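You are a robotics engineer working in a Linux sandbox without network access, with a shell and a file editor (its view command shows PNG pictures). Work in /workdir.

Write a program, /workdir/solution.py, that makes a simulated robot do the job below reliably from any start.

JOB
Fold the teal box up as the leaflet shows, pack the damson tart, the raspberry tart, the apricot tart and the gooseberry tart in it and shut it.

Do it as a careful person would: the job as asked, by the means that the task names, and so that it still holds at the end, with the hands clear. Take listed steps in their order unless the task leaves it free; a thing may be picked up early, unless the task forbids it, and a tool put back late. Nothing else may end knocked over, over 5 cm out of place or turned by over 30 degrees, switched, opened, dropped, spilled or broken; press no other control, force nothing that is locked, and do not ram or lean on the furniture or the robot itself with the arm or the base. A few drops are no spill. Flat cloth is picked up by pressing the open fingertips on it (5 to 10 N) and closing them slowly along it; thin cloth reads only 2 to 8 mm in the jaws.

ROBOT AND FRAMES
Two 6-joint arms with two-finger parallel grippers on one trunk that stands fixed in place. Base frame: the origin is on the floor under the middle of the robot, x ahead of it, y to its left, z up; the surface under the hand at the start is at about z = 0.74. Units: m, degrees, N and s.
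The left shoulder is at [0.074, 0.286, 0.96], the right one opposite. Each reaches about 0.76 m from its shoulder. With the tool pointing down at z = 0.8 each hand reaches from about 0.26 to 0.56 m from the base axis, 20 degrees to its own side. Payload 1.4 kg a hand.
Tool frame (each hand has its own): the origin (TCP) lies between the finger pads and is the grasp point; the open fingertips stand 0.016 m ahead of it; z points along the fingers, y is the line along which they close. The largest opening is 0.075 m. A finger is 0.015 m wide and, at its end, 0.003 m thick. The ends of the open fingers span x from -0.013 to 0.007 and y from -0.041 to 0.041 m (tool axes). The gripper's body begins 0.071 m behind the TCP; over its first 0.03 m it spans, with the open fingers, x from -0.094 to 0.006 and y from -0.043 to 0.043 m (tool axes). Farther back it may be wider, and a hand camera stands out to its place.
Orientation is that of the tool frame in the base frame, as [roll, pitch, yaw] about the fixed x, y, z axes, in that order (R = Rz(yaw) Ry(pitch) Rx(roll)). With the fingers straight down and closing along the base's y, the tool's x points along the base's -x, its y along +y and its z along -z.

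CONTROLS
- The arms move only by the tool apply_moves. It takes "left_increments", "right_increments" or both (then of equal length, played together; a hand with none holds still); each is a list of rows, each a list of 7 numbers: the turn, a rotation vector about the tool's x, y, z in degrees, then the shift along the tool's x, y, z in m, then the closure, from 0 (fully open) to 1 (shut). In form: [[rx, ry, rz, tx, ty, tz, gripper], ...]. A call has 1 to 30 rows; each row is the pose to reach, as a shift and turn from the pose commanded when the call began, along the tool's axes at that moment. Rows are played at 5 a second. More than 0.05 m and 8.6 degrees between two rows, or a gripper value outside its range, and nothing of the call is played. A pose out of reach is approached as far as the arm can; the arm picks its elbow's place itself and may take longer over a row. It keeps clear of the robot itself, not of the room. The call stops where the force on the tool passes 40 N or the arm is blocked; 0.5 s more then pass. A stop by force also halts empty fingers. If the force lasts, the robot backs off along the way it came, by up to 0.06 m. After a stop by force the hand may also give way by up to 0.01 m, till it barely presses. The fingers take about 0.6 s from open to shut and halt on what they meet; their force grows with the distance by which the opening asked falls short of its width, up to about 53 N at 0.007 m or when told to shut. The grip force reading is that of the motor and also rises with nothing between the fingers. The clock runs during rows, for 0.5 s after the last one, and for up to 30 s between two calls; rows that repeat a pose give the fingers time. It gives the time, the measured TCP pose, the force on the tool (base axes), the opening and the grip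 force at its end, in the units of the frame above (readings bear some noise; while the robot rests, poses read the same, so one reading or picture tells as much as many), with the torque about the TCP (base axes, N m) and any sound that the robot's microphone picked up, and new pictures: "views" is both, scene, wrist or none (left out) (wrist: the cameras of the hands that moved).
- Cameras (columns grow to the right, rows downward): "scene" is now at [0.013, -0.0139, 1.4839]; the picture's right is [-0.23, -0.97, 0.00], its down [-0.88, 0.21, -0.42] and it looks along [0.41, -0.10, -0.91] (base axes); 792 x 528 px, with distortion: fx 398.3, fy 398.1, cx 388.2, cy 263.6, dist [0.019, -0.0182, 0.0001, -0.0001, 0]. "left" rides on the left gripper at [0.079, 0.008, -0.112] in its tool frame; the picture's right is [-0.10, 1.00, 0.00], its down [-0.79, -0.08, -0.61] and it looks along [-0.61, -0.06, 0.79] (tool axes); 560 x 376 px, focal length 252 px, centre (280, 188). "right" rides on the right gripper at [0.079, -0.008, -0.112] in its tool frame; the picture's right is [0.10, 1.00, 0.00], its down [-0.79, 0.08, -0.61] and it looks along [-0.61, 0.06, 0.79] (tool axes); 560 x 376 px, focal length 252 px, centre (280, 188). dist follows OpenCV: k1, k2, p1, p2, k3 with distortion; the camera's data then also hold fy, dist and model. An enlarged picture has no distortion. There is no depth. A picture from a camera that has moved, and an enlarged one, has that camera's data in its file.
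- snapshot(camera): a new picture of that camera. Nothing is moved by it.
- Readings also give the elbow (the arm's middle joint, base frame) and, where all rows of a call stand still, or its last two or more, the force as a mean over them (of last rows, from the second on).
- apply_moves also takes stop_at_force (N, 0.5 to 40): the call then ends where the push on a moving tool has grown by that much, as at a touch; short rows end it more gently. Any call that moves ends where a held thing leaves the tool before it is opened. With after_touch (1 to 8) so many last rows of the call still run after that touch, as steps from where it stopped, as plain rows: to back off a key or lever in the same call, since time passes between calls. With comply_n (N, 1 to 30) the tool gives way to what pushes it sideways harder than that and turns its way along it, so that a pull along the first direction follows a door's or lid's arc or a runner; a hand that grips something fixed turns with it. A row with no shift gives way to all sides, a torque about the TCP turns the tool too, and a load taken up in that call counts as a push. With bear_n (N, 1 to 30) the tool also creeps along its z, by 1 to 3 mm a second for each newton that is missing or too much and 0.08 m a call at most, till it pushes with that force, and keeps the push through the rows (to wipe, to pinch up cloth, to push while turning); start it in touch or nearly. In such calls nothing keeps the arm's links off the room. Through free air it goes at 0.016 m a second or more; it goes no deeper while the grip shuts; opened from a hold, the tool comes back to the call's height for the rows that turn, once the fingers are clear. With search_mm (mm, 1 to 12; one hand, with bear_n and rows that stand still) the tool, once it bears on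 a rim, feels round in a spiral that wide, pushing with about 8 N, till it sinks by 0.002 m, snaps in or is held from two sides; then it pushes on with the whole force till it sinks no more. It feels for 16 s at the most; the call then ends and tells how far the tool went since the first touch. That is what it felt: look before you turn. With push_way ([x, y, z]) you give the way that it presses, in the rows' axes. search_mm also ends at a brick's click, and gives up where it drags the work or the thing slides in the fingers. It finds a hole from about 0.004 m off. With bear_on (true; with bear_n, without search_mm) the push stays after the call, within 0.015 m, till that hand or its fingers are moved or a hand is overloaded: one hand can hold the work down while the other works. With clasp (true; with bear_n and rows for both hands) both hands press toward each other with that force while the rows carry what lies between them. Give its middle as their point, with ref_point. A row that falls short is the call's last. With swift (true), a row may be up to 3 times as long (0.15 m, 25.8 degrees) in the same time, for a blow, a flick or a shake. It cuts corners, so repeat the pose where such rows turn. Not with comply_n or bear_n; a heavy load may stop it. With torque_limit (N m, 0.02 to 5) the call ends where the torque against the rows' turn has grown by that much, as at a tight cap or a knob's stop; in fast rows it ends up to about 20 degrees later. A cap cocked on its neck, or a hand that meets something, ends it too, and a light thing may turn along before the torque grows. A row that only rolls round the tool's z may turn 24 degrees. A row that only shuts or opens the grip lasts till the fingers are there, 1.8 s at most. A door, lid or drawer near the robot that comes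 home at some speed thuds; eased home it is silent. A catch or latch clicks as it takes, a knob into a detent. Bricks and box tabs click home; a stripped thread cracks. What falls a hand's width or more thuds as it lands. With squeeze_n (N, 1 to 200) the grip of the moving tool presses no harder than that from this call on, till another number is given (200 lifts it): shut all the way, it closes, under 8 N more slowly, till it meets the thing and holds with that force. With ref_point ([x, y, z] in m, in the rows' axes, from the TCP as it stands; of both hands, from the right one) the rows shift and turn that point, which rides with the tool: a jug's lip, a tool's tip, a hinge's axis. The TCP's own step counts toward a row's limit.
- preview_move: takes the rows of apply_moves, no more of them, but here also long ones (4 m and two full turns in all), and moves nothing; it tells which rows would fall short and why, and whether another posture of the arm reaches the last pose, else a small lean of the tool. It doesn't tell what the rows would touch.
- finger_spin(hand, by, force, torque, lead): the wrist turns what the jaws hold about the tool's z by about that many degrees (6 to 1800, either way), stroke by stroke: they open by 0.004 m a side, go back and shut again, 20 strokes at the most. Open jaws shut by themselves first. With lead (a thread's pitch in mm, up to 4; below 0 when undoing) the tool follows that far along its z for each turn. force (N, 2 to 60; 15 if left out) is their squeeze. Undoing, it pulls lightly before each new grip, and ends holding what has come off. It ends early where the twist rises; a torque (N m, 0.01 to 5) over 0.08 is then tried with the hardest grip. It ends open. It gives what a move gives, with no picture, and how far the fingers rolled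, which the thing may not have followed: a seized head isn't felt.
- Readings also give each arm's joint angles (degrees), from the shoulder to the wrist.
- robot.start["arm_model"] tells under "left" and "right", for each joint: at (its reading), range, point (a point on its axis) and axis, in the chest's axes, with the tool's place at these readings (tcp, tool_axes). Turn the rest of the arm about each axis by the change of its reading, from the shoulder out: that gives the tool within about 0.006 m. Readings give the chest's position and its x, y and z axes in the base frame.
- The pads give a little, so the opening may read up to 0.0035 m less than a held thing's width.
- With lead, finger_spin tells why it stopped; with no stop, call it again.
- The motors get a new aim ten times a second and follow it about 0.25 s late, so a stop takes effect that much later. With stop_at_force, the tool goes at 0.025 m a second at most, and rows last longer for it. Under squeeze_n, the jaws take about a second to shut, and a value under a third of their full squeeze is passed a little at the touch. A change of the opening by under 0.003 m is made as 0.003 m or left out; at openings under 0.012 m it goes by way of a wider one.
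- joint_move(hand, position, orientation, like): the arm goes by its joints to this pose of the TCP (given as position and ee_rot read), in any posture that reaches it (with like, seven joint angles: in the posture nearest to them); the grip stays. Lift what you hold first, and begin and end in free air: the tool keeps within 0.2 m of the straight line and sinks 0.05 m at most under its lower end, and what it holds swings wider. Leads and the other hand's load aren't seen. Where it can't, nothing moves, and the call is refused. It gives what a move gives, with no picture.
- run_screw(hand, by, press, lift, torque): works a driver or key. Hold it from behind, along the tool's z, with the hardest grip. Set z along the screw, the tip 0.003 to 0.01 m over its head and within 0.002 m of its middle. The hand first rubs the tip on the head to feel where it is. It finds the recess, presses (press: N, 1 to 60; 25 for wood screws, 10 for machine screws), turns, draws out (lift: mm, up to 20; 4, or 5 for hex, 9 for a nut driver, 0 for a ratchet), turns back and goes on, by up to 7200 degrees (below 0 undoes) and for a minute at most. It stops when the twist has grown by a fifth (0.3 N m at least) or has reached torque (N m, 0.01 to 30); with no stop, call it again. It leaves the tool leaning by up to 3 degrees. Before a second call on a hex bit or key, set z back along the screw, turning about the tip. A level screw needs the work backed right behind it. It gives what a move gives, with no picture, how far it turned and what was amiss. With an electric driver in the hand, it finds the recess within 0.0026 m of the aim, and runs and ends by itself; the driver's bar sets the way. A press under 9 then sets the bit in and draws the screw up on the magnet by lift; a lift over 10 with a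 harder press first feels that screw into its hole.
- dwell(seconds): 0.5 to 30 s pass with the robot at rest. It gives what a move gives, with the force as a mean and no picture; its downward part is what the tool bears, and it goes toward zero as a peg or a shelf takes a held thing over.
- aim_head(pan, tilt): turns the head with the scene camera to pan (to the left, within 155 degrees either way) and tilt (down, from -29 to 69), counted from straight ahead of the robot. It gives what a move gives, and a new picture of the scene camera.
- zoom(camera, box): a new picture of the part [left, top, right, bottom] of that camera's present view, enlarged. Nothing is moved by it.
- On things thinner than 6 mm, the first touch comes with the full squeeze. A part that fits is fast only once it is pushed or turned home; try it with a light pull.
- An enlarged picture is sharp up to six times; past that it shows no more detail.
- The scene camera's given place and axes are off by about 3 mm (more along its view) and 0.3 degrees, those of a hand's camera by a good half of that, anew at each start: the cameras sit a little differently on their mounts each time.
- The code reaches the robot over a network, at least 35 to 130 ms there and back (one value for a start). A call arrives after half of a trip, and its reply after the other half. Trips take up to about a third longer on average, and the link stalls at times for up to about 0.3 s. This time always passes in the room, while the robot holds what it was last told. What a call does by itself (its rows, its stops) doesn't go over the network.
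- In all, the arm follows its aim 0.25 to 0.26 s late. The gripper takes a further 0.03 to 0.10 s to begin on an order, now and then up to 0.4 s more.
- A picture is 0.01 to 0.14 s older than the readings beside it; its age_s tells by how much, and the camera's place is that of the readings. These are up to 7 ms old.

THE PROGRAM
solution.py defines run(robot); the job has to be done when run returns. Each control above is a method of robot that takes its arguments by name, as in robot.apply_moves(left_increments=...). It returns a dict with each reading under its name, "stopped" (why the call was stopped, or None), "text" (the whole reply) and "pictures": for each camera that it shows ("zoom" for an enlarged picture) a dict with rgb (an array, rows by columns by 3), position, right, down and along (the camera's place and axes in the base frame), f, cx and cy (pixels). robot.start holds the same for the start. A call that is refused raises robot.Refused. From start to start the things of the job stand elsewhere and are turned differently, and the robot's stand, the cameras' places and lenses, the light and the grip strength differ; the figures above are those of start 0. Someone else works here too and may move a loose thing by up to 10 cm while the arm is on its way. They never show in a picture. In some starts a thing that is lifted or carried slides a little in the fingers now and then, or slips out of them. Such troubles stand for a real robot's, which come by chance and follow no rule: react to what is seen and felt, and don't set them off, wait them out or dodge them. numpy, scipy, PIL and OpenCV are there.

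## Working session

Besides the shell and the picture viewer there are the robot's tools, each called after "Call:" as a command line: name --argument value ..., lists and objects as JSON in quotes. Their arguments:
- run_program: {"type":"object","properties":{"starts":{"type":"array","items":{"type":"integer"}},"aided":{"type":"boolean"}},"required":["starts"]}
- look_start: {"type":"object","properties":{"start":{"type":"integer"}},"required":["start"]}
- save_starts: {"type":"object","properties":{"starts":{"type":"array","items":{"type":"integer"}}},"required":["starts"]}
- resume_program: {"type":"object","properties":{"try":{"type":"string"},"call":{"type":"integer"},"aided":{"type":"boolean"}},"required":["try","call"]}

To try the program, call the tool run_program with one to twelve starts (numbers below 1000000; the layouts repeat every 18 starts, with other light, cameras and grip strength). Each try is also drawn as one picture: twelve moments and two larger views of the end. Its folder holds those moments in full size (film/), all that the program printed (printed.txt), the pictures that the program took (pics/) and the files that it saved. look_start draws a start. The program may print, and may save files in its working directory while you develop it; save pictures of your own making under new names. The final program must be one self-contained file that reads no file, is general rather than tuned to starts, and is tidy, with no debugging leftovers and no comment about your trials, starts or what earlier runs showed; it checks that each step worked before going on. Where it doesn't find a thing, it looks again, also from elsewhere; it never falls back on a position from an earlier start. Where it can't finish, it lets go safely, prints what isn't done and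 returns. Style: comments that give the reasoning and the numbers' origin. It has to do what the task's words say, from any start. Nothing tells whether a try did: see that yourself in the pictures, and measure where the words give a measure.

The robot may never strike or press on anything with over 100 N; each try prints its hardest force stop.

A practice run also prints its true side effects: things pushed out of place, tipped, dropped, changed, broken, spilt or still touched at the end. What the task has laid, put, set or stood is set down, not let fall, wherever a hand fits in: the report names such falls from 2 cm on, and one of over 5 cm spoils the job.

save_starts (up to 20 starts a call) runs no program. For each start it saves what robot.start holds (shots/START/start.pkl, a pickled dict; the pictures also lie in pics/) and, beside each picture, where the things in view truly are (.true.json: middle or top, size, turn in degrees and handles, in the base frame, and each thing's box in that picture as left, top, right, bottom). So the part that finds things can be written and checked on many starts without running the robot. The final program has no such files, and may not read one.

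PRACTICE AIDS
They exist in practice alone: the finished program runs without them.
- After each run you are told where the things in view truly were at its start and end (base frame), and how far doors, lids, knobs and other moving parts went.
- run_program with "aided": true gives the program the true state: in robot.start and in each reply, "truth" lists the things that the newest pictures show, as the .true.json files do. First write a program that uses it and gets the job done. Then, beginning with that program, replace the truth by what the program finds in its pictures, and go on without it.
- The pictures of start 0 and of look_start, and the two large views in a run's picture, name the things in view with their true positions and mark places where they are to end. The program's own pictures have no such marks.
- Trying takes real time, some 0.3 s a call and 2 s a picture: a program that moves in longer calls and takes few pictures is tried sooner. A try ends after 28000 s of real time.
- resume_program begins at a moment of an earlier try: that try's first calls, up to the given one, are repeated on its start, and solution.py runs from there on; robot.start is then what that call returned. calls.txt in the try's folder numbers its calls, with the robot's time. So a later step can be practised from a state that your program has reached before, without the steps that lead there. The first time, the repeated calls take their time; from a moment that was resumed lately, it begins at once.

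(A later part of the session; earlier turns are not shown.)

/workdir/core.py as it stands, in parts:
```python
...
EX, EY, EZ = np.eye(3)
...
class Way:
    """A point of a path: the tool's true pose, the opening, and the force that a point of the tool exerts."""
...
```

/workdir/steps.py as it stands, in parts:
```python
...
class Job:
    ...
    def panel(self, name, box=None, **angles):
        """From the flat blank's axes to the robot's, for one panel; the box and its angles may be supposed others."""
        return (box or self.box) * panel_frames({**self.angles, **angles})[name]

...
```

```bash
cd /workdir; ls; cat core.py; cat model.py
```

```text
core.py
dev.py
exp.py
exp0.py
exp_lift.py
exp_pinch.py
lib0.py
lib1.py
log.pkl
model.py
pics
runs
shots
solution.py
start0
steps.py
tools
vis.py
import cv2
import numpy as np
from scipy.optimize import least_squares
from scipy.spatial.transform import Rotation

# Lengths are in mm, angles in degrees and forces in N, except at the robot's interface.
EX, EY, EZ = np.eye(3)


class Failed(Exception):
    """A step that could not be brought off."""


def vec(*v):
    return np.array(v, float)


def unit(v):
    return np.asarray(v, float) / np.linalg.norm(v)


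def sin(a):
    return np.sin(np.radians(a))


def cos(a):
    return np.cos(np.radians(a))


def atan2(y, x):
    return np.degrees(np.arctan2(y, x))


def wrap(a):
    return (a + 180) % 360 - 180


def turn(rotvec):
    return Rotation.from_rotvec(np.radians(rotvec)).as_matrix()


def rotvec(R):
    return np.degrees(Rotation.from_matrix(R).as_rotvec())


def axes(z, x):
    """The orientation whose z is as given and whose x is as near to the given one as can be."""
    z = unit(z)
    x = unit(np.asarray(x, float) - z * np.dot(x, z))
    return np.stack([x, np.cross(z, x), z], 1)


class Frame:
    """A place and an orientation."""

    def __init__(self, p=(0, 0, 0), R=np.eye(3)):
        self.p, self.R = np.array(p, float), R

    def __call__(self, points):
        return np.asarray(points, float) @ self.R.T + self.p

    def __mul__(self, other):
        return Frame(self(other.p), self.R @ other.R)

    def __add__(self, shift):
        return Frame(self.p + shift, self.R)

    def local(self, points):
        return (np.asarray(points, float) - self.p) @ self.R

    def inverse(self):
        return Frame(-self.p @ self.R, self.R.T)

    def toward(self, other, t):
        return Frame(self.p + t * (other.p - self.p), self.R @ turn(t * rotvec(self.R.T @ other.R)))

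    @property
    def yaw(self):
        return atan2(self.R[1, 0], self.R[0, 0])


def level(x, y, z, yaw):
    return Frame((x, y, z), turn(yaw * EZ))


def placed(point, R, tool_point):
    """The tool's pose that has orientation R and one of its points at a given place."""
    return Frame(np.asarray(point, float) - R @ np.asarray(tool_point, float), R)


# ---------------------------------------------------------------- arms

# Link lengths and joint ranges follow from robot.start["arm_model"]. The joints are base yaw,
# shoulder, elbow, wrist pitch, wrist yaw and roll.
UPPER_ARM, FOREARM, ELBOW_BEND, WRIST_LINK = 264.0, 252.3, 13.76, 74.0
WRIST_TO_TCP = vec(44.0, 0, 166.3)
JOINT_LOW, JOINT_HIGH = vec(-148, -88, 2, -88, 2, -118), vec(173, 118, 175, 88, 178, 118)
# N mm a radian, from how far each joint gives under a known push, the links' own flex included.
JOINT_STIFFNESS = vec(160, 250, 250, 21.5, 11.7, 10.8) * 1000
FULL_OPENING = 75.0
TIP = vec(0, 0, 16)


def fingertip(side, opening):
    """The middle of one finger's end, on the pad's side, in tool axes."""
    return TIP + EY * side * opening / 2


def forward(side, q):
    """The tool's pose at joint angles q, with a point on each joint's axis and that axis."""
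    out = vec(cos(-side * q[0]), sin(-side * q[0]), 0)
    across = np.cross(EZ, out)

    def rising(angle):
        return cos(angle) * out + sin(angle) * EZ

    foot = vec(60, 300 * side, 960)
    shoulder = foot + 20 * out
    elbow = shoulder + UPPER_ARM * rising(90 - q[1])
    pitch = elbow + FOREARM * rising(90 - q[1] - q[2] + ELBOW_BEND)
    link = rising(90 - q[1] - q[2] - q[3])
    wrist = pitch + WRIST_LINK * link
    z = link * cos(q[4] - 90) + across * side * sin(q[4] - 90)
    x = rising(-q[1] - q[2] - q[3])
    x = x * cos(q[5]) - side * np.cross(z, x) * sin(q[5])
    R = np.stack([x, np.cross(z, x), z], 1)
    return (Frame(wrist + R @ WRIST_TO_TCP, R), np.array([foot, shoulder, elbow, pitch, wrist, wrist]),
            np.array([-side * EZ, across, across, across, side * np.cross(link, across), -side * z]))


def inverse(side, tool):
    """The joint angles for a pose (elbow up), or None where the arm is too short or too long."""
    wrist = tool.p - tool.R @ WRIST_TO_TCP - vec(60, 300 * side, 960)
    yaw = atan2(wrist[1], wrist[0])
    out, across = vec(cos(yaw), sin(yaw), 0), vec(-sin(yaw), cos(yaw), 0)
    x, z = tool.R[:, 0], tool.R[:, 2]
    dip = atan2(-z[2], z @ out)
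    r, h = wrist @ out - WRIST_LINK * cos(dip) - 20, wrist[2] + WRIST_LINK * sin(dip)
    span = np.hypot(r, h)
    if not 50 < span < UPPER_ARM + FOREARM - 2:
        return None
    upper = atan2(h, r) + np.degrees(np.arccos((UPPER_ARM ** 2 + span ** 2 - FOREARM ** 2) / (2 * UPPER_ARM * span)))
    fore = atan2(h - UPPER_ARM * sin(upper), r - UPPER_ARM * cos(upper))
    under = -sin(dip) * out - cos(dip) * EZ
    return vec(-side * yaw, 90 - upper, upper - fore + ELBOW_BEND, dip + fore - ELBOW_BEND,
               90 + side * np.degrees(np.arcsin(np.clip(z @ across, -1, 1))),
               -side * atan2(np.cross(under, x) @ z, under @ x))


class Way:
    """A point of a path: the tool's true pose, the opening, and the force that a point of the tool exerts."""

    def __init__(self, tool, opening=None, force=(0, 0, 0), at=TIP):
        self.tool, self.opening = tool, opening
        self.force, self.at = np.array(force, float), np.array(at, float)

    def toward(self, other, t):
        return Way(self.tool.toward(other.tool, t), self.opening + t * (other.opening - self.opening),
                   self.force + t * (other.force - self.force), self.at + t * (other.at - self.at))


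class Arm:
    """One arm: what its readings truly mean, and what it has been told last."""

    def __init__(self, name, reply):
        self.name, self.side = name, 1 if name == "left" else -1
        self.error = np.zeros(12)  # offsets of the six joints, of the arm's foot and of the tool
        self.take(reply)
        self.settle()

    def take(self, reply):
        turned = Rotation.from_euler("xyz", reply[self.name + "_ee_rot"], degrees=True).as_matrix()
        self.read = Frame(vec(*reply[self.name + "_position"]) * 1000, turned)
        self.q = np.delete(vec(*reply[self.name + "_joint angles"]), 2)
        fine = inverse(self.side, self.read)  # the pose is given more finely than the angles
        if fine is not None and np.abs(fine - self.q).max() < 3:
            self.q = fine
        self.opening = reply[self.name + "_opening"] * 1000
        self.grip = reply[self.name + "_gripper_force"]
        self.force = vec(*reply[self.name + "_force"])

    def settle(self):
        """Go on from where the arm stands, as the robot does after a stop."""
        self.told = self.read
        self.way = Way(self.tool, self.way.opening if hasattr(self, "way") else self.opening)

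    def true(self, q, error=None):
        error = self.error if error is None else error
        tool = forward(self.side, q + error[:6])[0]
        return tool + (error[6:9] + tool.R @ error[9:])

    @property
    def tool(self):
        return self.true(self.q)

    def joints(self, way):
        """The angles to command. The joints are springs, so a force is got by aiming beyond the pose."""
        q = inverse(self.side, way.tool + -(self.error[6:9] + way.tool.R @ self.error[9:]))
        if q is None:
            return None
        if way.force.any():
            tool, points, directions = forward(self.side, q)
            torque = (directions * np.cross(tool(way.at) - points, way.force)).sum(1)
            q = q + np.degrees(torque / JOINT_STIFFNESS)
        return q - self.error[:6]

    def margin(self, ways):
        """The least room, in degrees, to a joint's stop or to the straight elbow along a path."""
        room = 90.0
        for way in ways:
            q = self.joints(way)
            if q is None:
                return -90.0
            room = min(room, (q - JOINT_LOW).min(), (JOINT_HIGH - q).min(), (q[2] - ELBOW_BEND - 12) / 2)
        return room

    def rows(self, ways, step):
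        """The path cut into rows of at most step mm; a repeated way is a row that stands still."""
        rows, last = [], self.way
        for way in ways:
            way = Way(way.tool, last.opening if way.opening is None else way.opening, way.force, way.at)
            ends = [self.joints(last), self.joints(way)]
            if ends[0] is None or ends[1] is None:
                raise Failed("a pose is out of the %s arm's reach" % self.name)
            a, b = (forward(self.side, q)[0] for q in ends)
            # Three mm count as a degree; the robot takes 8.6 degrees a row at the most.
            count = max(np.linalg.norm(b.p - a.p) / step, np.linalg.norm(rotvec(a.R.T @ b.R)) / min(7, step / 3), 1)
            count = int(np.ceil(count - 1e-6))
            rows += [last.toward(way, (i + 1) / count) for i in range(count)]
            last = way
        return rows


class Rig:
    """The robot, moved along paths of true poses."""

    def __init__(self, robot):
        self.robot, self.reply = robot, robot.start
        self.left, self.right = Arm("left", robot.start), Arm("right", robot.start)
        self.clicks = 0

    def take(self, reply):
        self.reply = reply
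        self.left.take(reply)
        self.right.take(reply)
        self.clicks += reply["text"].lower().count("click")

    def move(self, arm, ways, step=25, **options):
        """Play a path at step mm a row (a fifth of a second). Tells why it stopped, if it did."""
        rows = arm.rows(ways, step)
        for first in range(0, len(rows), 30):
            increments = []
            for way in rows[first:first + 30]:
                q = arm.joints(way)
                if q is None:
                    raise Failed("a pose is out of the %s arm's reach" % arm.name)
                told = forward(arm.side, q)[0]
                change = arm.told.inverse() * told
                closure = np.clip(1 - way.opening / FULL_OPENING, 0, 1)
                increments.append([float(v) for v in (*rotvec(change.R), *change.p / 1000, closure)])
            self.take(self.robot.apply_moves(**{arm.name + "_increments": increments}, views="none", **options))
            arm.told, arm.way = told, way
            if self.reply["stopped"]:
                arm.settle()
                return self.reply["stopped"]
        return None

    def sync(self, arm):
        """Rows count from the pose that the robot was told last; only a move by the joints names it outright."""
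        told = forward(arm.side, arm.joints(arm.way))[0]
        angles = Rotation.from_matrix(told.R).as_euler("xyz", degrees=True)
        self.take(self.robot.joint_move(hand=arm.name, position=(told.p / 1000).tolist(), orientation=angles.tolist(),
                                        like=np.insert(arm.q, 2, 0).tolist()))
        arm.told = told

    def wait(self, seconds):
        self.take(self.robot.dwell(seconds=seconds))

    def jaws(self, arm, opening, rows=3, **options):
        way = Way(arm.way.tool, opening, arm.way.force, arm.way.at)
        return self.move(arm, [way] * rows, **options)

    def travel(self, arm, tool, height, opening=None):
        """Up until the fingertips are at a height, across by the joints, and down to a pose."""
        def lifted(pose):
            for rise in np.arange(max(height - pose(TIP)[2], 0), -10, -10):
                if arm.margin([Way(pose + max(rise, 0) * EZ)]) > 2:
                    return pose + max(rise, 0) * EZ
            return pose

        start, end = lifted(arm.way.tool), lifted(tool)
        a, b = arm.joints(Way(start)), arm.joints(Way(end))
        if a is None or b is None:
            raise Failed("a pose is out of the %s arm's reach" % arm.name)
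        count = int(np.abs((b - a) * vec(1.5, 1.5, 1.5, 1, 1, 1)).max() / 6) + 1
        ways = [Way(start)]
        for t in np.arange(1, count + 1) / count:
            pose = arm.true(a + t * (b - a))
            sag = start(TIP)[2] + t * (end(TIP)[2] - start(TIP)[2]) - pose(TIP)[2]
            raised = Way(pose + max(sag, 0) * EZ, opening)
            ways.append(raised if arm.margin([raised]) > 0 else Way(pose, opening))
        if self.move(arm, ways + [Way(tool, opening)], step=40):
            raise Failed("the %s arm met something on its way" % arm.name)


# ---------------------------------------------------------------- the box

# The blank's outline, measured in enlarged pictures. Its frame lies on the table under the middle of
# the base: x to the right side, y to the lid. The card is 3 mm thick and folds about its middle.
CARD = 3.0
SIDE_CREASE, SIDE_EDGE = 81.5, 129.7
EAR_CREASE, END_CREASE = 83.2, 86.6
TOP_CREASE, INNER_CREASE, INNER_EDGE = 134.8, 141.4, 186.8
LID_CREASE, FLAP_CREASE, FLAP_EDGE = 135.0, 298.0, 337.0
WING_CREASE, WING_EDGE = 76.8, 117.0
WALL = SIDE_EDGE - SIDE_CREASE
KEPT = 0.58  # a crease that is held for some seconds keeps this share of the farthest that it was bent


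def both_halves(half):
    return half + [(-x, y) for x, y in half[::-1]]


def make_panels():
    """name: (the panel that it hangs on, a point of the crease, its axis, the outline anticlockwise)"""
    panels = {"base": (None, None, None, both_halves([(SIDE_CREASE, -END_CREASE), (SIDE_CREASE, END_CREASE)]))}
    panels["front"] = ("base", (0, -END_CREASE), (-1, 0),
                       both_halves([(83, -TOP_CREASE), (83, -92), (SIDE_CREASE, -END_CREASE)]))
    panels["top"] = ("front", (0, -TOP_CREASE), (-1, 0), both_halves([(79, -INNER_CREASE), (79, -TOP_CREASE)]))
    panels["inner"] = ("top", (0, -INNER_CREASE), (-1, 0), both_halves(
        [(26.5, -INNER_EDGE), (28.5, -189.8), (61, -189.8), (63, -INNER_EDGE), (76, -INNER_EDGE), (79, -INNER_CREASE)]))
    panels["back"] = ("base", (0, END_CREASE), (1, 0), both_halves([(SIDE_CREASE, END_CREASE), (SIDE_CREASE, LID_CREASE)]))
    panels["lid"] = ("back", (0, LID_CREASE), (1, 0), both_halves([(77.7, LID_CREASE), (77.7, FLAP_CREASE)]))
    panels["flap"] = ("lid", (0, FLAP_CREASE), (1, 0), both_halves([(72.5, FLAP_CREASE), (61, FLAP_EDGE)]))
    for tag, s in (("R", 1), ("L", -1)):
        def sided(outline):
            return [(s * x, y) for x, y in outline[::s]]

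        panels["side" + tag] = ("base", (s * SIDE_CREASE, 0), (0, -s), sided(
            [(SIDE_CREASE, -EAR_CREASE), (SIDE_EDGE, -EAR_CREASE), (SIDE_EDGE, EAR_CREASE), (SIDE_CREASE, EAR_CREASE)]))
        panels["fear" + tag] = ("side" + tag, (0, -EAR_CREASE), (-1, 0), sided(
            [(84.2, -142.3), (117.8, -142.3), (127.7, -122.5), (127.7, -EAR_CREASE), (84.2, -EAR_CREASE)]))
        panels["bear" + tag] = ("side" + tag, (0, EAR_CREASE), (1, 0), sided(
            [(84.5, EAR_CREASE), (127.7, EAR_CREASE), (127.7, 118.5), (117.8, 138.2), (84.5, 138.2)]))
        panels["wing" + tag] = ("lid", (s * WING_CREASE, 0), (0, -s), sided(
            [(WING_CREASE, 141.3), (85, 142.5), (93, 146.5), (102, 155.5), (110, 168.5), (WING_EDGE, 185),
             (WING_EDGE, 275), (WING_CREASE, 290)]))
    return panels


PANELS = make_panels()


def panel_frames(angles):
    """For each panel, the way from the flat blank (z = 0 in the card's middle) to the box's frame."""
    frames = {}
    for name, (parent, point, axis, _) in PANELS.items():
        if parent is None:
            frames[name] = Frame((0, 0, CARD / 2))
        else:
            R, crease = turn(vec(*axis, 0) * angles.get(name, 0.0)), vec(*point, 0)
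            frames[name] = frames[parent] * Frame(crease - R @ crease, R)
    return frames


def crease_frame(name, along=0.0):
    """A frame on a panel's crease, in the flat blank's axes: x away from the panel, y the crease's axis."""
    _, point, axis, _ = PANELS[name]
    y = vec(*axis, 0)
    return Frame(vec(*point, 0) + along * np.abs(y), np.stack([np.cross(y, EZ), y, EZ], 1))


def reach_of(name):
    """How far a panel's outer edge is from its crease."""
    return -crease_frame(name).local([(x, y, 0) for x, y in PANELS[name][3]])[:, 0].min()
```

```bash
cd /workdir; cat steps.py; cat dev.py; cat exp.py; cat tools/build.sh; cat tools/last.sh
```

```text
# ---------------------------------------------------------------- folding

def gripper_outline(opening):
    """Points on the hand, in tool axes, apart from the fingers' ends."""
    fingers = [(x, s * (opening / 2 + thick), z) for s in (1, -1)
               for x, z, thick in ((6, -12, 7), (-30, -12, 7), (6, -50, 23), (-60, -42, 20))]
    body = [(x, s * 45, z) for s in (1, -1) for x, z in ((8, -58), (-97, -54), (8, -160), (-97, -160))]
    camera = [(104, s * 22, z) for s in (1, -1) for z in (-103, -137)]
    return np.array(fingers + body + camera, float)


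def hold(point, heading, flip, pitch=0.0):
    """A grip on the faces of the card, in the flat blank's axes: where the fingers end and which way they point.

    With pitch the hand leans toward its camera's side, in the card's plane.
    """
    z = vec(cos(heading), sin(heading), 0)
    return placed((*point, 0), axes(z, flip * np.cross(EZ, z)) @ turn(-pitch * EY), TIP)


class Job:
    PINCH_PRESS = 28.0    # at a friction of 0.6 the inner finger then bears the squeeze
    PINCH_SQUEEZE = 14.0
    GRIP = 30.0

    def __init__(self, robot):
        self.rig = Rig(robot)
        self.left, self.right = self.rig.left, self.rig.right
        self.box, self.angles = None, {name: 0.0 for name in PANELS if name != "base"}

    def panel(self, name, box=None, **angles):
        """From the flat blank's axes to the robot's, for one panel; the box and its angles may be supposed others."""
        return (box or self.box) * panel_frames({**self.angles, **angles})[name]

    def choose(self, arm, plans):
        """Of (cost, ways, ...) the one that keeps off the joints' stops and the table at the least cost."""
        def worth(plan):
            ways = plan[1]
            height = min(way.tool(gripper_outline(way.opening or 0))[:, 2].min() for way in ways) - self.box.p[2]
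            return min(arm.margin(ways), height, 10) - plan[0]

        best = max(plans, key=worth)
        if worth(best) + best[0] < 0:
            raise Failed("the %s hand finds no way to the box" % arm.name)
        return best[1:]

    def pinch(self, arm, name, places, end=46.0):
        """Raise a panel that lies on the table, far enough for a finger to get under it.

        One finger presses on the card inside the crease, the other squeezes the panel's edge, and the hand
        rolls about the first. The forces stay within the hand, so neither the light blank nor the soft arm
        has to take them. The edge creeps off the fingertip within seconds, so it is one quick stroke.
        """
        inset, first = 13.0, -3.0  # rolled back at first, so that the outer finger reaches the table
        length = reach_of(name)

        def chord(angle):
            """From the inner fingertip to the lower corner of the edge: how far out and how far up."""
            return (inset + length * cos(angle) + CARD / 2 * sin(angle),
                    length * sin(angle) - CARD / 2 * (1 + cos(angle)))

        out, up = chord(self.angles[name])
        on_pad = max(up * cos(first) - out * sin(first), 0)
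        stroke = []
        for out, up in map(chord, np.linspace(self.angles[name], end, 9)):
            width = np.sqrt(out ** 2 + up ** 2 - on_pad ** 2)
            stroke.append((atan2(up, out) - atan2(on_pad, width), width))
        (_, width), (last, narrow) = stroke[0], stroke[-1]
        wide = min(width + 12, FULL_OPENING)

        def plan(along, finger):
            crease = self.panel(PANELS[name][0]) * crease_frame(name, along)

            def way(roll, width, opening, press=0.0, lift=0.0):
                at = fingertip(finger, width)
                R = turn(roll * EY) @ axes(-EZ, finger * EY)
                return Way(crease * placed((inset, 0, CARD / 2 + lift), R, at), opening, -press * EZ, at)

            return [way(first, wide, wide, lift=12), way(first, wide, wide, lift=-1),
                    way(first, wide, wide, self.PINCH_PRESS), way(first, width, width - 2, self.PINCH_PRESS),
                    *[way(roll, w, 0, self.PINCH_PRESS) for roll, w in stroke[1:]],
                    way(last, narrow + 14, narrow + 14, 8), way(last, narrow + 14, narrow + 14, lift=-1),
                    way(last / 2, narrow + 14, narrow + 14, lift=45)]

        ways, = self.choose(arm, [(cost, plan(along, finger)) for cost, along in places for finger in (1, -1)])
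        rig = self.rig
        rig.travel(arm, ways[0].tool, self.box.p[2] + 75, wide)
        rig.move(arm, ways[1:3], step=5, squeeze_n=self.PINCH_SQUEEZE)
        rig.move(arm, [ways[3]] * 2, step=8)
        rig.jaws(arm, 0, rows=1)
        rig.move(arm, ways[4:-3] + [ways[-4]] * 4)
        arm.way.opening = narrow
        rig.move(arm, [ways[-3]] * 2, step=10)
        rig.move(arm, ways[-2:], step=15)
        self.angles[name] = 18.0

    def bend(self, arm, name, grips, end, goal=None, seconds=4.0, rest=None):
        """Take a panel by its faces and turn it about its crease, while the table keeps the rest from turning.

        A grip is (cost, hold, angle): the panel comes to that angle as the fingers close. With a goal the
        blank is drawn there on the way.
        """
        start, goal = self.angles[name], goal or self.box
        rest = max(start, KEPT * end) if rest is None else rest

        def plan(grip, angle):
            def way(angle, opening=0.0, box=goal, press=0.0):
                return Way(self.panel(name, box, **{name: angle}) * grip, opening, -press * EZ)

            # The panel lies aslant between the open fingers, its edge on the outer pad.
            slant, aligned = angle - start, way(angle, box=self.box).tool
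            crease = crease_frame(name)
            edge = crease((-reach_of(name), crease.local(grip(TIP))[1], 0))
            depth = min(np.linalg.norm(edge - grip(TIP)), 30)
            opening = depth * abs(np.tan(np.radians(slant))) + 24
            inward = self.panel(name, **{name: angle}).R @ EZ
            shift = self.panel(name)(edge) - self.panel(name, **{name: angle})(edge)
            around = aligned + (shift + inward * (opening / 2 - 12))
            upright = max(angle, min(end, 80))
            off = way(rest, 40.0)
            return ([Way(around + -(depth + 15) * around.R[:, 2], opening), Way(around, opening),
                     Way(aligned + shift + inward * (opening / 2 - 12), opening - 16),
                     way(angle, box=self.box, press=3), way(upright, box=self.box, press=3)]
                    + [way(upright, box=self.box.toward(goal, t), press=2) for t in (0.25, 0.5, 0.75, 1)]
                    + [way(a, press=5) for a in np.linspace(upright, end, 7)[1:]]
                    + [way(a) for a in np.linspace(end, rest, 5)[1:]]
                    + [off, Way(off.tool + -(depth + 15) * off.tool.R[:, 2], 40.0)])

        ways, = self.choose(arm, [(cost, plan(grip, angle)) for cost, grip, angle in grips])
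        rig = self.rig
        rig.travel(arm, ways[0].tool, self.box.p[2] + 75, ways[0].opening)
        rig.move(arm, ways[1:3], step=10, squeeze_n=self.GRIP)
        rig.jaws(arm, 0, rows=1)
        rig.move(arm, ways[3:15], step=18)
        rig.wait(seconds)
        rig.move(arm, ways[15:19])
        rig.jaws(arm, 40, rows=2)
        rig.move(arm, ways[20:])
        self.box, self.angles[name] = goal, rest

    def from_edge(self, name, places):
        """Grips that reach in over a panel's outer edge, with the hand leaning as far out as the panel needs."""
        start, length, grips = self.angles[name], reach_of(name), []
        for angle in sorted({max(start, a) for a in (55, 62, 70, 80)}):
            if angle - start > 56:  # with a friction of 0.6 the fingers would squeeze the panel out
                continue
            depth = min(25, (length * sin(start) - 3) / sin(angle))
            for cost, along in places:
                crease = crease_frame(name, along)
                for flip in (1, -1):
                    for pitch in (0, 25):
                        grips.append((cost + (angle - start) / 12 + pitch / 12,
                                      hold(crease((depth - length, 0, 0))[:2], crease.yaw, flip, pitch), angle))
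        return grips

    def raise_side(self, name, goal):
        places = [(abs(along) / 50, along) for along in (-60, 0, 60)]
        for _ in range(5):
            self.look()
            angle = self.angles[name]
            if angle > 72:
                return
            if angle < 14:
                self.pinch(self.left, name, places)
            else:
                self.bend(self.left, name, self.from_edge(name, places), 134, goal, seconds=7)
        raise Failed("a side does not stay up")

    def fold_ear(self, name):
        across, along = (1 if name[-1] == "R" else -1), (1 if name[0] == "b" else -1)
        for _ in range(3):
            self.look()
            if self.angles[name] > 76:
                return
            grips = []
            for flip in (1, -1):
                # The fingers widen to one side; they have to stay clear of the side wall.
                outward = hold((0, 0), 90 + 90 * across, flip).R[1, 0] * along < 0
                point = (across * (SIDE_EDGE - 24), along * (EAR_CREASE + (28 if outward else 42)))
                grips.append((0 if outward else 1, hold(point, 90 + 90 * across, flip), self.angles[name]))
            self.bend(self.left, name, grips, 145, seconds=6)
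        raise Failed("an ear does not stay in")

    def fold_front(self):
        """Lift the front wall against the ears and roll the inner wall over them, with the left hand holding the box."""
        rig, left, right, box = self.rig, self.left, self.right, self.box
        pivot = Frame((0, FLAP_EDGE, 0))
        tilted = box * pivot * Frame(R=turn(-6.5 * EX)) * pivot.inverse()

        def holding(flip):
            grip = hold((25 - SIDE_EDGE, 60), 0, flip)
            grip = hold((25 - SIDE_EDGE, 60), 0, flip, 35 if grip.R[1, 0] > 0 else -20)
            at = self.panel("sideL") * grip
            return [Way(at + 45 * EZ, 30), Way(at, 30), Way(self.panel("sideL", sideL=90) * grip, 0, -12 * EZ),
                    Way(self.panel("sideL", tilted, sideL=90) * grip, 0)]

        def rolling(pitch):
            def way(y, z, lean, opening, push=0.0, press=0.0):
                R = turn(lean * EX) @ axes(-EZ, -EX) @ turn(-pitch * EY)
                at = fingertip(1, opening)
                return Way(box * placed((0, y, z), R, at), opening, box.R @ vec(0, push, -press), at)

            return [way(*point) for point in (
                (-215, 40, 40, 0), (-205, 18, 40, 0), (-170, 18, 40, 0),
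                (-168, 50, 40, 0, 0, -1), (-148, 70, 40, 0, 1, -1), (-120, 76, 40, 0, 2), (-90, 80, 35, 45, 3),
                (-70, 79, 35, 45, 4, 2), (-55, 69, 35, 45, 4, 4), (-46, 50, 17, 45, 3, 5), (-44, 33, 0, 45, 2, 5),
                (-50, 19, 0, 38, 1, 3), (-60, 8, 0, 28, 0, 1), (-74, 8, 0, 14))]

        holds, = self.choose(left, [(0, holding(flip)) for flip in (1, -1)])
        rolls, = self.choose(right, [(pitch / 10, rolling(pitch)) for pitch in (0, 15, 25, 35)])
        rig.travel(left, holds[0].tool, box.p[2] + 75, 30)
        rig.move(left, holds[1:2], step=10, squeeze_n=self.GRIP)
        rig.jaws(left, 0, rows=1)
        rig.move(left, holds[2:], step=8)
        rig.travel(right, rolls[0].tool, box.p[2] + 75, 0)
        rig.move(right, rolls[1:3], step=10, squeeze_n=self.GRIP)
        rig.move(left, holds[2:3], step=8)
        for way in rolls[3:]:
            rig.move(right, [way], step=10)
        rig.jaws(right, 0, rows=3)
        print(rig.reply['text'][-300:]) if rig.clicks else 0
        rig.jaws(right, 40, rows=3)
        rig.move(right, [Way(right.way.tool + 60 * EZ)])
        snap(self, (0, -90, 30), 200)


# ---------------------------------------------------------------- practice only
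np.set_printoptions(precision=1, suppress=True, linewidth=200)
ERR = {'left': np.array([0.6,0.3,-0.21,2.55,1.52,0.86,10.39,1.54,-4.08,0.3,0.3,-6.4]),
       'right': np.array([1.54,-0.03,-0.29,-2.75,5.31,2.06,-11.3,1.69,-3.01,1.5,0.6,-3.8])}
NAMES = {'left side':'sideL','right side':'sideR','left front ear':'fearL','right front ear':'fearR','left back ear':'bearL','right back ear':'bearR',
         'front wall':'front','wall top':'top','inner wall':'inner','back wall':'back','lid':'lid','lid flap':'flap','left lid wing':'wingL','right lid wing':'wingR'}
def truth(job):
    """box pose and angles from the aid"""
    T = {t['name'][9:]: t for t in job.rig.reply.get('truth', []) if t['name'].startswith('teal box')}
    for k, n in NAMES.items():
        if k in T: job.angles[n] = T[k]['now']
    F = panel_frames(job.angles); A, B = [], []
    for k, n in list(NAMES.items()) + [('', 'base')]:
        if k in T and n in MID: A.append(F[n](MID[n])[:2]); B.append(np.array(T[k]['centre'][:2]) * 1000)
    if len(A) < 3: return
    A, B = np.array(A), np.array(B); a, b = A - A.mean(0), B - B.mean(0)
    yaw = atan2((a[:,0]*b[:,1]-a[:,1]*b[:,0]).sum(), (a*b).sum()); c = B.mean(0) - turn(yaw*EZ)[:2,:2] @ A.mean(0)
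    job.box = level(*c, 740, yaw); job.tilt = T.get('', {}).get('tilt', 0)
MID = {'base':(0,0,0),'sideL':(-105.6,0,0),'sideR':(105.6,0,0),'fearL':(-106,-112.7,0),'fearR':(106,-112.7,0),'bearL':(-106,110.7,0),'bearR':(106,110.7,0),
       'front':(0,-110.7,0),'top':(0,-138.1,0),'back':(0,110.8,0),'lid':(0,216.5,0),'flap':(0,317.5,0)}
def state(job, say=''):
    old = job.box, dict(job.angles); truth(job)
    s = '%s t%.0f box %.1f %.1f y%.1f t%.0f | ' % (say, job.rig.reply['clock'], *job.box.p[:2], job.box.yaw, job.tilt) + ' '.join('%s=%.0f' % kv for kv in job.angles.items() if abs(kv[1]) > 1.5 and (say == 'END' or abs(kv[1] - SHOWN.get(kv[0], 0)) > 0.9))
    SHOWN.update(job.angles); box = job.box; job.box, job.angles = old[0], old[1]
    return s, box
SHOWN = {}
def trace(job):
    move = job.rig.move
    def traced(arm, ways, *a, **k):
        stop = move(arm, ways, *a, **k)
        if VERBOSE[0]:
            import sys
            f = sys._getframe(1); f = f.f_back if f.f_code.co_name in ('jaws', 'travel') else f
            s, box = state(job, '%s:%s' % (f.f_code.co_name, arm.name[0]))
            w = arm.way; at = box.local(arm.tool(w.at)); e = at - box.local(w.tool(w.at))
            print(s, '| at', at, 'e', e, 'F', (arm.force @ box.R).round(), 'o%.1f g%.0f' % (arm.opening, arm.grip), (stop or '')[:60], 'CLICK' if 'click' in job.rig.reply['text'].lower() else '')
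        return stop
    job.rig.move = traced
VERBOSE = [1]
def setup(robot):
    job = Job(robot); job.box = level(435, 58.3, 740, 5.62); job.tilt = 0
    for arm in (job.rig.left, job.rig.right): arm.error = ERR[arm.name]; arm.settle(); job.rig.sync(arm)
    job.look = lambda *a, **k: truth(job)
    truth(job); trace(job); return job
def snap(job, P, w=300, cam='scene'):
    c = job.rig.robot.snapshot(camera=cam)['pictures'][cam] if cam != 'scene' or 'cam' not in SHOWN_CAM else SHOWN_CAM['cam']
    if cam != 'scene': return
    SHOWN_CAM['cam'] = c; d = job.box(P) / 1000 - c['position']; u = c['cx'] + c['f'] * (d @ c['right']) / (d @ c['along']); v = c['cy'] + c['f'] * (d @ c['down']) / (d @ c['along'])
    u = np.clip(u, w/2, 792-w/2); v = np.clip(v, w/3, 528-w/3)
    job.rig.robot.zoom(camera='scene', box=[int(u-w/2), int(v-w/3), int(u+w/2), int(v+w/3)])
SHOWN_CAM = {}
def run(robot):
    import traceback
    job = setup(robot)
    try: main(job)
    except Exception: print(traceback.format_exc()[-900:])
    print(state(job, 'END')[0]); print('\n' * 1500)
def main(job):
    job.box=level(344,244.9,740,-3.2); job.angles.update(sideL=78,sideR=78,fearL=81,fearR=79); job.look()
    job.fold_front()
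cat core.py model.py steps.py dev.py exp.py > solution.py && python3 tools/dry.py $1
d=$(ls -d runs/*/ | tail -1); grep -v '^$' $d/printed.txt; python3 tools/mont.py $(basename $d) ${1:-zoom,left,right} ${2:-4} ${3:-400} $4 $5
```

```bash
cd /workdir; python3 - <<'E'
s=open('steps.py').read()
s=s.replace('Way(self.panel("sideL", sideL=90) * grip, 0, -12 * EZ)','Way(self.panel("sideL", sideL=90) * grip, 0, -5 * EZ)')
s=s.replace('''(-215, 40, 40, 0), (-205, 18, 40, 0), (-170, 18, 40, 0),
                (-168, 50, 40, 0, 0, -1)''','''(-215, 40, 40, 0), (-205, 16, 40, 0), (-164, 16, 40, 0),
                (-164, 50, 40, 0, 0, -1)''')
open('steps.py','w').write(s)
E
sh tools/build.sh; cat tools/dry.py | head -50; cat tools/mont.py
```

```text
END t35 box 344.0 244.9 y-3.2 t0 | sideR=78 fearR=79 sideL=78 fearL=81
import sys,io,contextlib,numpy as np
from scipy.spatial.transform import Rotation as Rot
G={}; exec(open('solution.py').read(),G)
F=G['Frame']; rpy=lambda a:Rot.from_euler('xyz',a,degrees=True).as_matrix()
class Fake:
    def __init__(s):
        s.T={'left':F([150,550,1000.],rpy([180,0,-140])),'right':F([200,-500,1000.],rpy([180,0,140]))}; s.o={'left':.075,'right':.075}; s.t=0; s.start=s.rep()
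    def rep(s,st=None):
        d={'clock':s.t,'stopped':st,'text':'','truth':[],'pictures':{c:dict(position=np.array([0,0,1.5]),right=np.array([0,-1,0]),down=np.array([-1,0,0]),along=np.array([0,0,-1]),f=400,cx=396,cy=264) for c in('scene','left','right')}}
        for h,T in s.T.items():
            q=G['inverse'](1 if h=='left' else -1,T)
            d.update({h+'_position':(T.p/1000).tolist(),h+'_ee_rot':Rot.from_matrix(T.R).as_euler('xyz',degrees=True),h+'_opening':s.o[h],h+'_force':[0,0,0],h+'_wrist_torque':[0,0,0],h+'_gripper_force':0,h+'_joint angles':np.insert(q,2,0)})
        return d
    def apply_moves(s,**k):
        for h in s.T:
            if h+'_increments' in k:
                last=s.T[h]; worst=90
                for r in k[h+'_increments']:
                    T=s.T[h]*F(np.array(r[3:6])*1000,G['turn'](r[:3])); q=G['inverse'](1 if h=='left' else -1,T)
                    if np.linalg.norm(T.p-last.p)>50 or np.linalg.norm(G['rotvec'](last.R.T@T.R))>8.6: print('#ROW too long')
                    m=-99 if q is None else min((q-G['JOINT_LOW']).min(),(G['JOINT_HIGH']-q).min()); last=T; s.t+=.2
                    if m<worst: worst,wq=m,q
                if worst<2: print('#MARGIN',h,round(worst,1),wq)
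                s.T[h]=T; s.o[h]=.075*(1-r[6]); s.t+=.6
        return s.rep()
    def joint_move(s,**k): s.T[k['hand']]=F(np.array(k['position'])*1000,rpy(k['orientation'])); return s.rep()
    def __getattr__(s,n): return lambda **k:s.rep()
o=io.StringIO()
with contextlib.redirect_stdout(o): G['run'](Fake())
t=o.getvalue().strip()
print(t if len(sys.argv)>1 else '\n'.join(l for l in t.split('\n') if l.startswith(('#','END')))+(t[t.find('Traceback'):] if 'Traceback' in t else t[-700:] if 'File "' in t else ''))
import sys,cv2,glob,numpy as np
# usage: mont.py run pattern cols [width] [first] [last]
run=sorted(glob.glob('runs/'+sys.argv[1]+'*'))[-1]
fs=sorted(sum([glob.glob(run+'/pics/*'+p+'.png') for p in sys.argv[2].split(',')],[])); cols=int(sys.argv[3]); w=int(sys.argv[4]) if len(sys.argv)>4 else 792
if len(sys.argv)>5: fs=fs[int(sys.argv[5]):(int(sys.argv[6]) if len(sys.argv)>6 else None)]
ims=[]
for f in fs:
    im=cv2.resize(cv2.imread(f),(w,w*2//3),interpolation=cv2.INTER_AREA); im=(255*(im/255.)**0.7).astype(np.uint8)
    cv2.putText(im,f.split('/')[-1][:-4],(3,14),0,0.5,(0,255,255),1); ims.append(im)
while len(ims)%cols: ims.append(0*ims[0])
cv2.imwrite('/tmp/a.png',np.vstack([np.hstack(ims[i:i+cols]) for i in range(0,len(ims),cols)]))
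```

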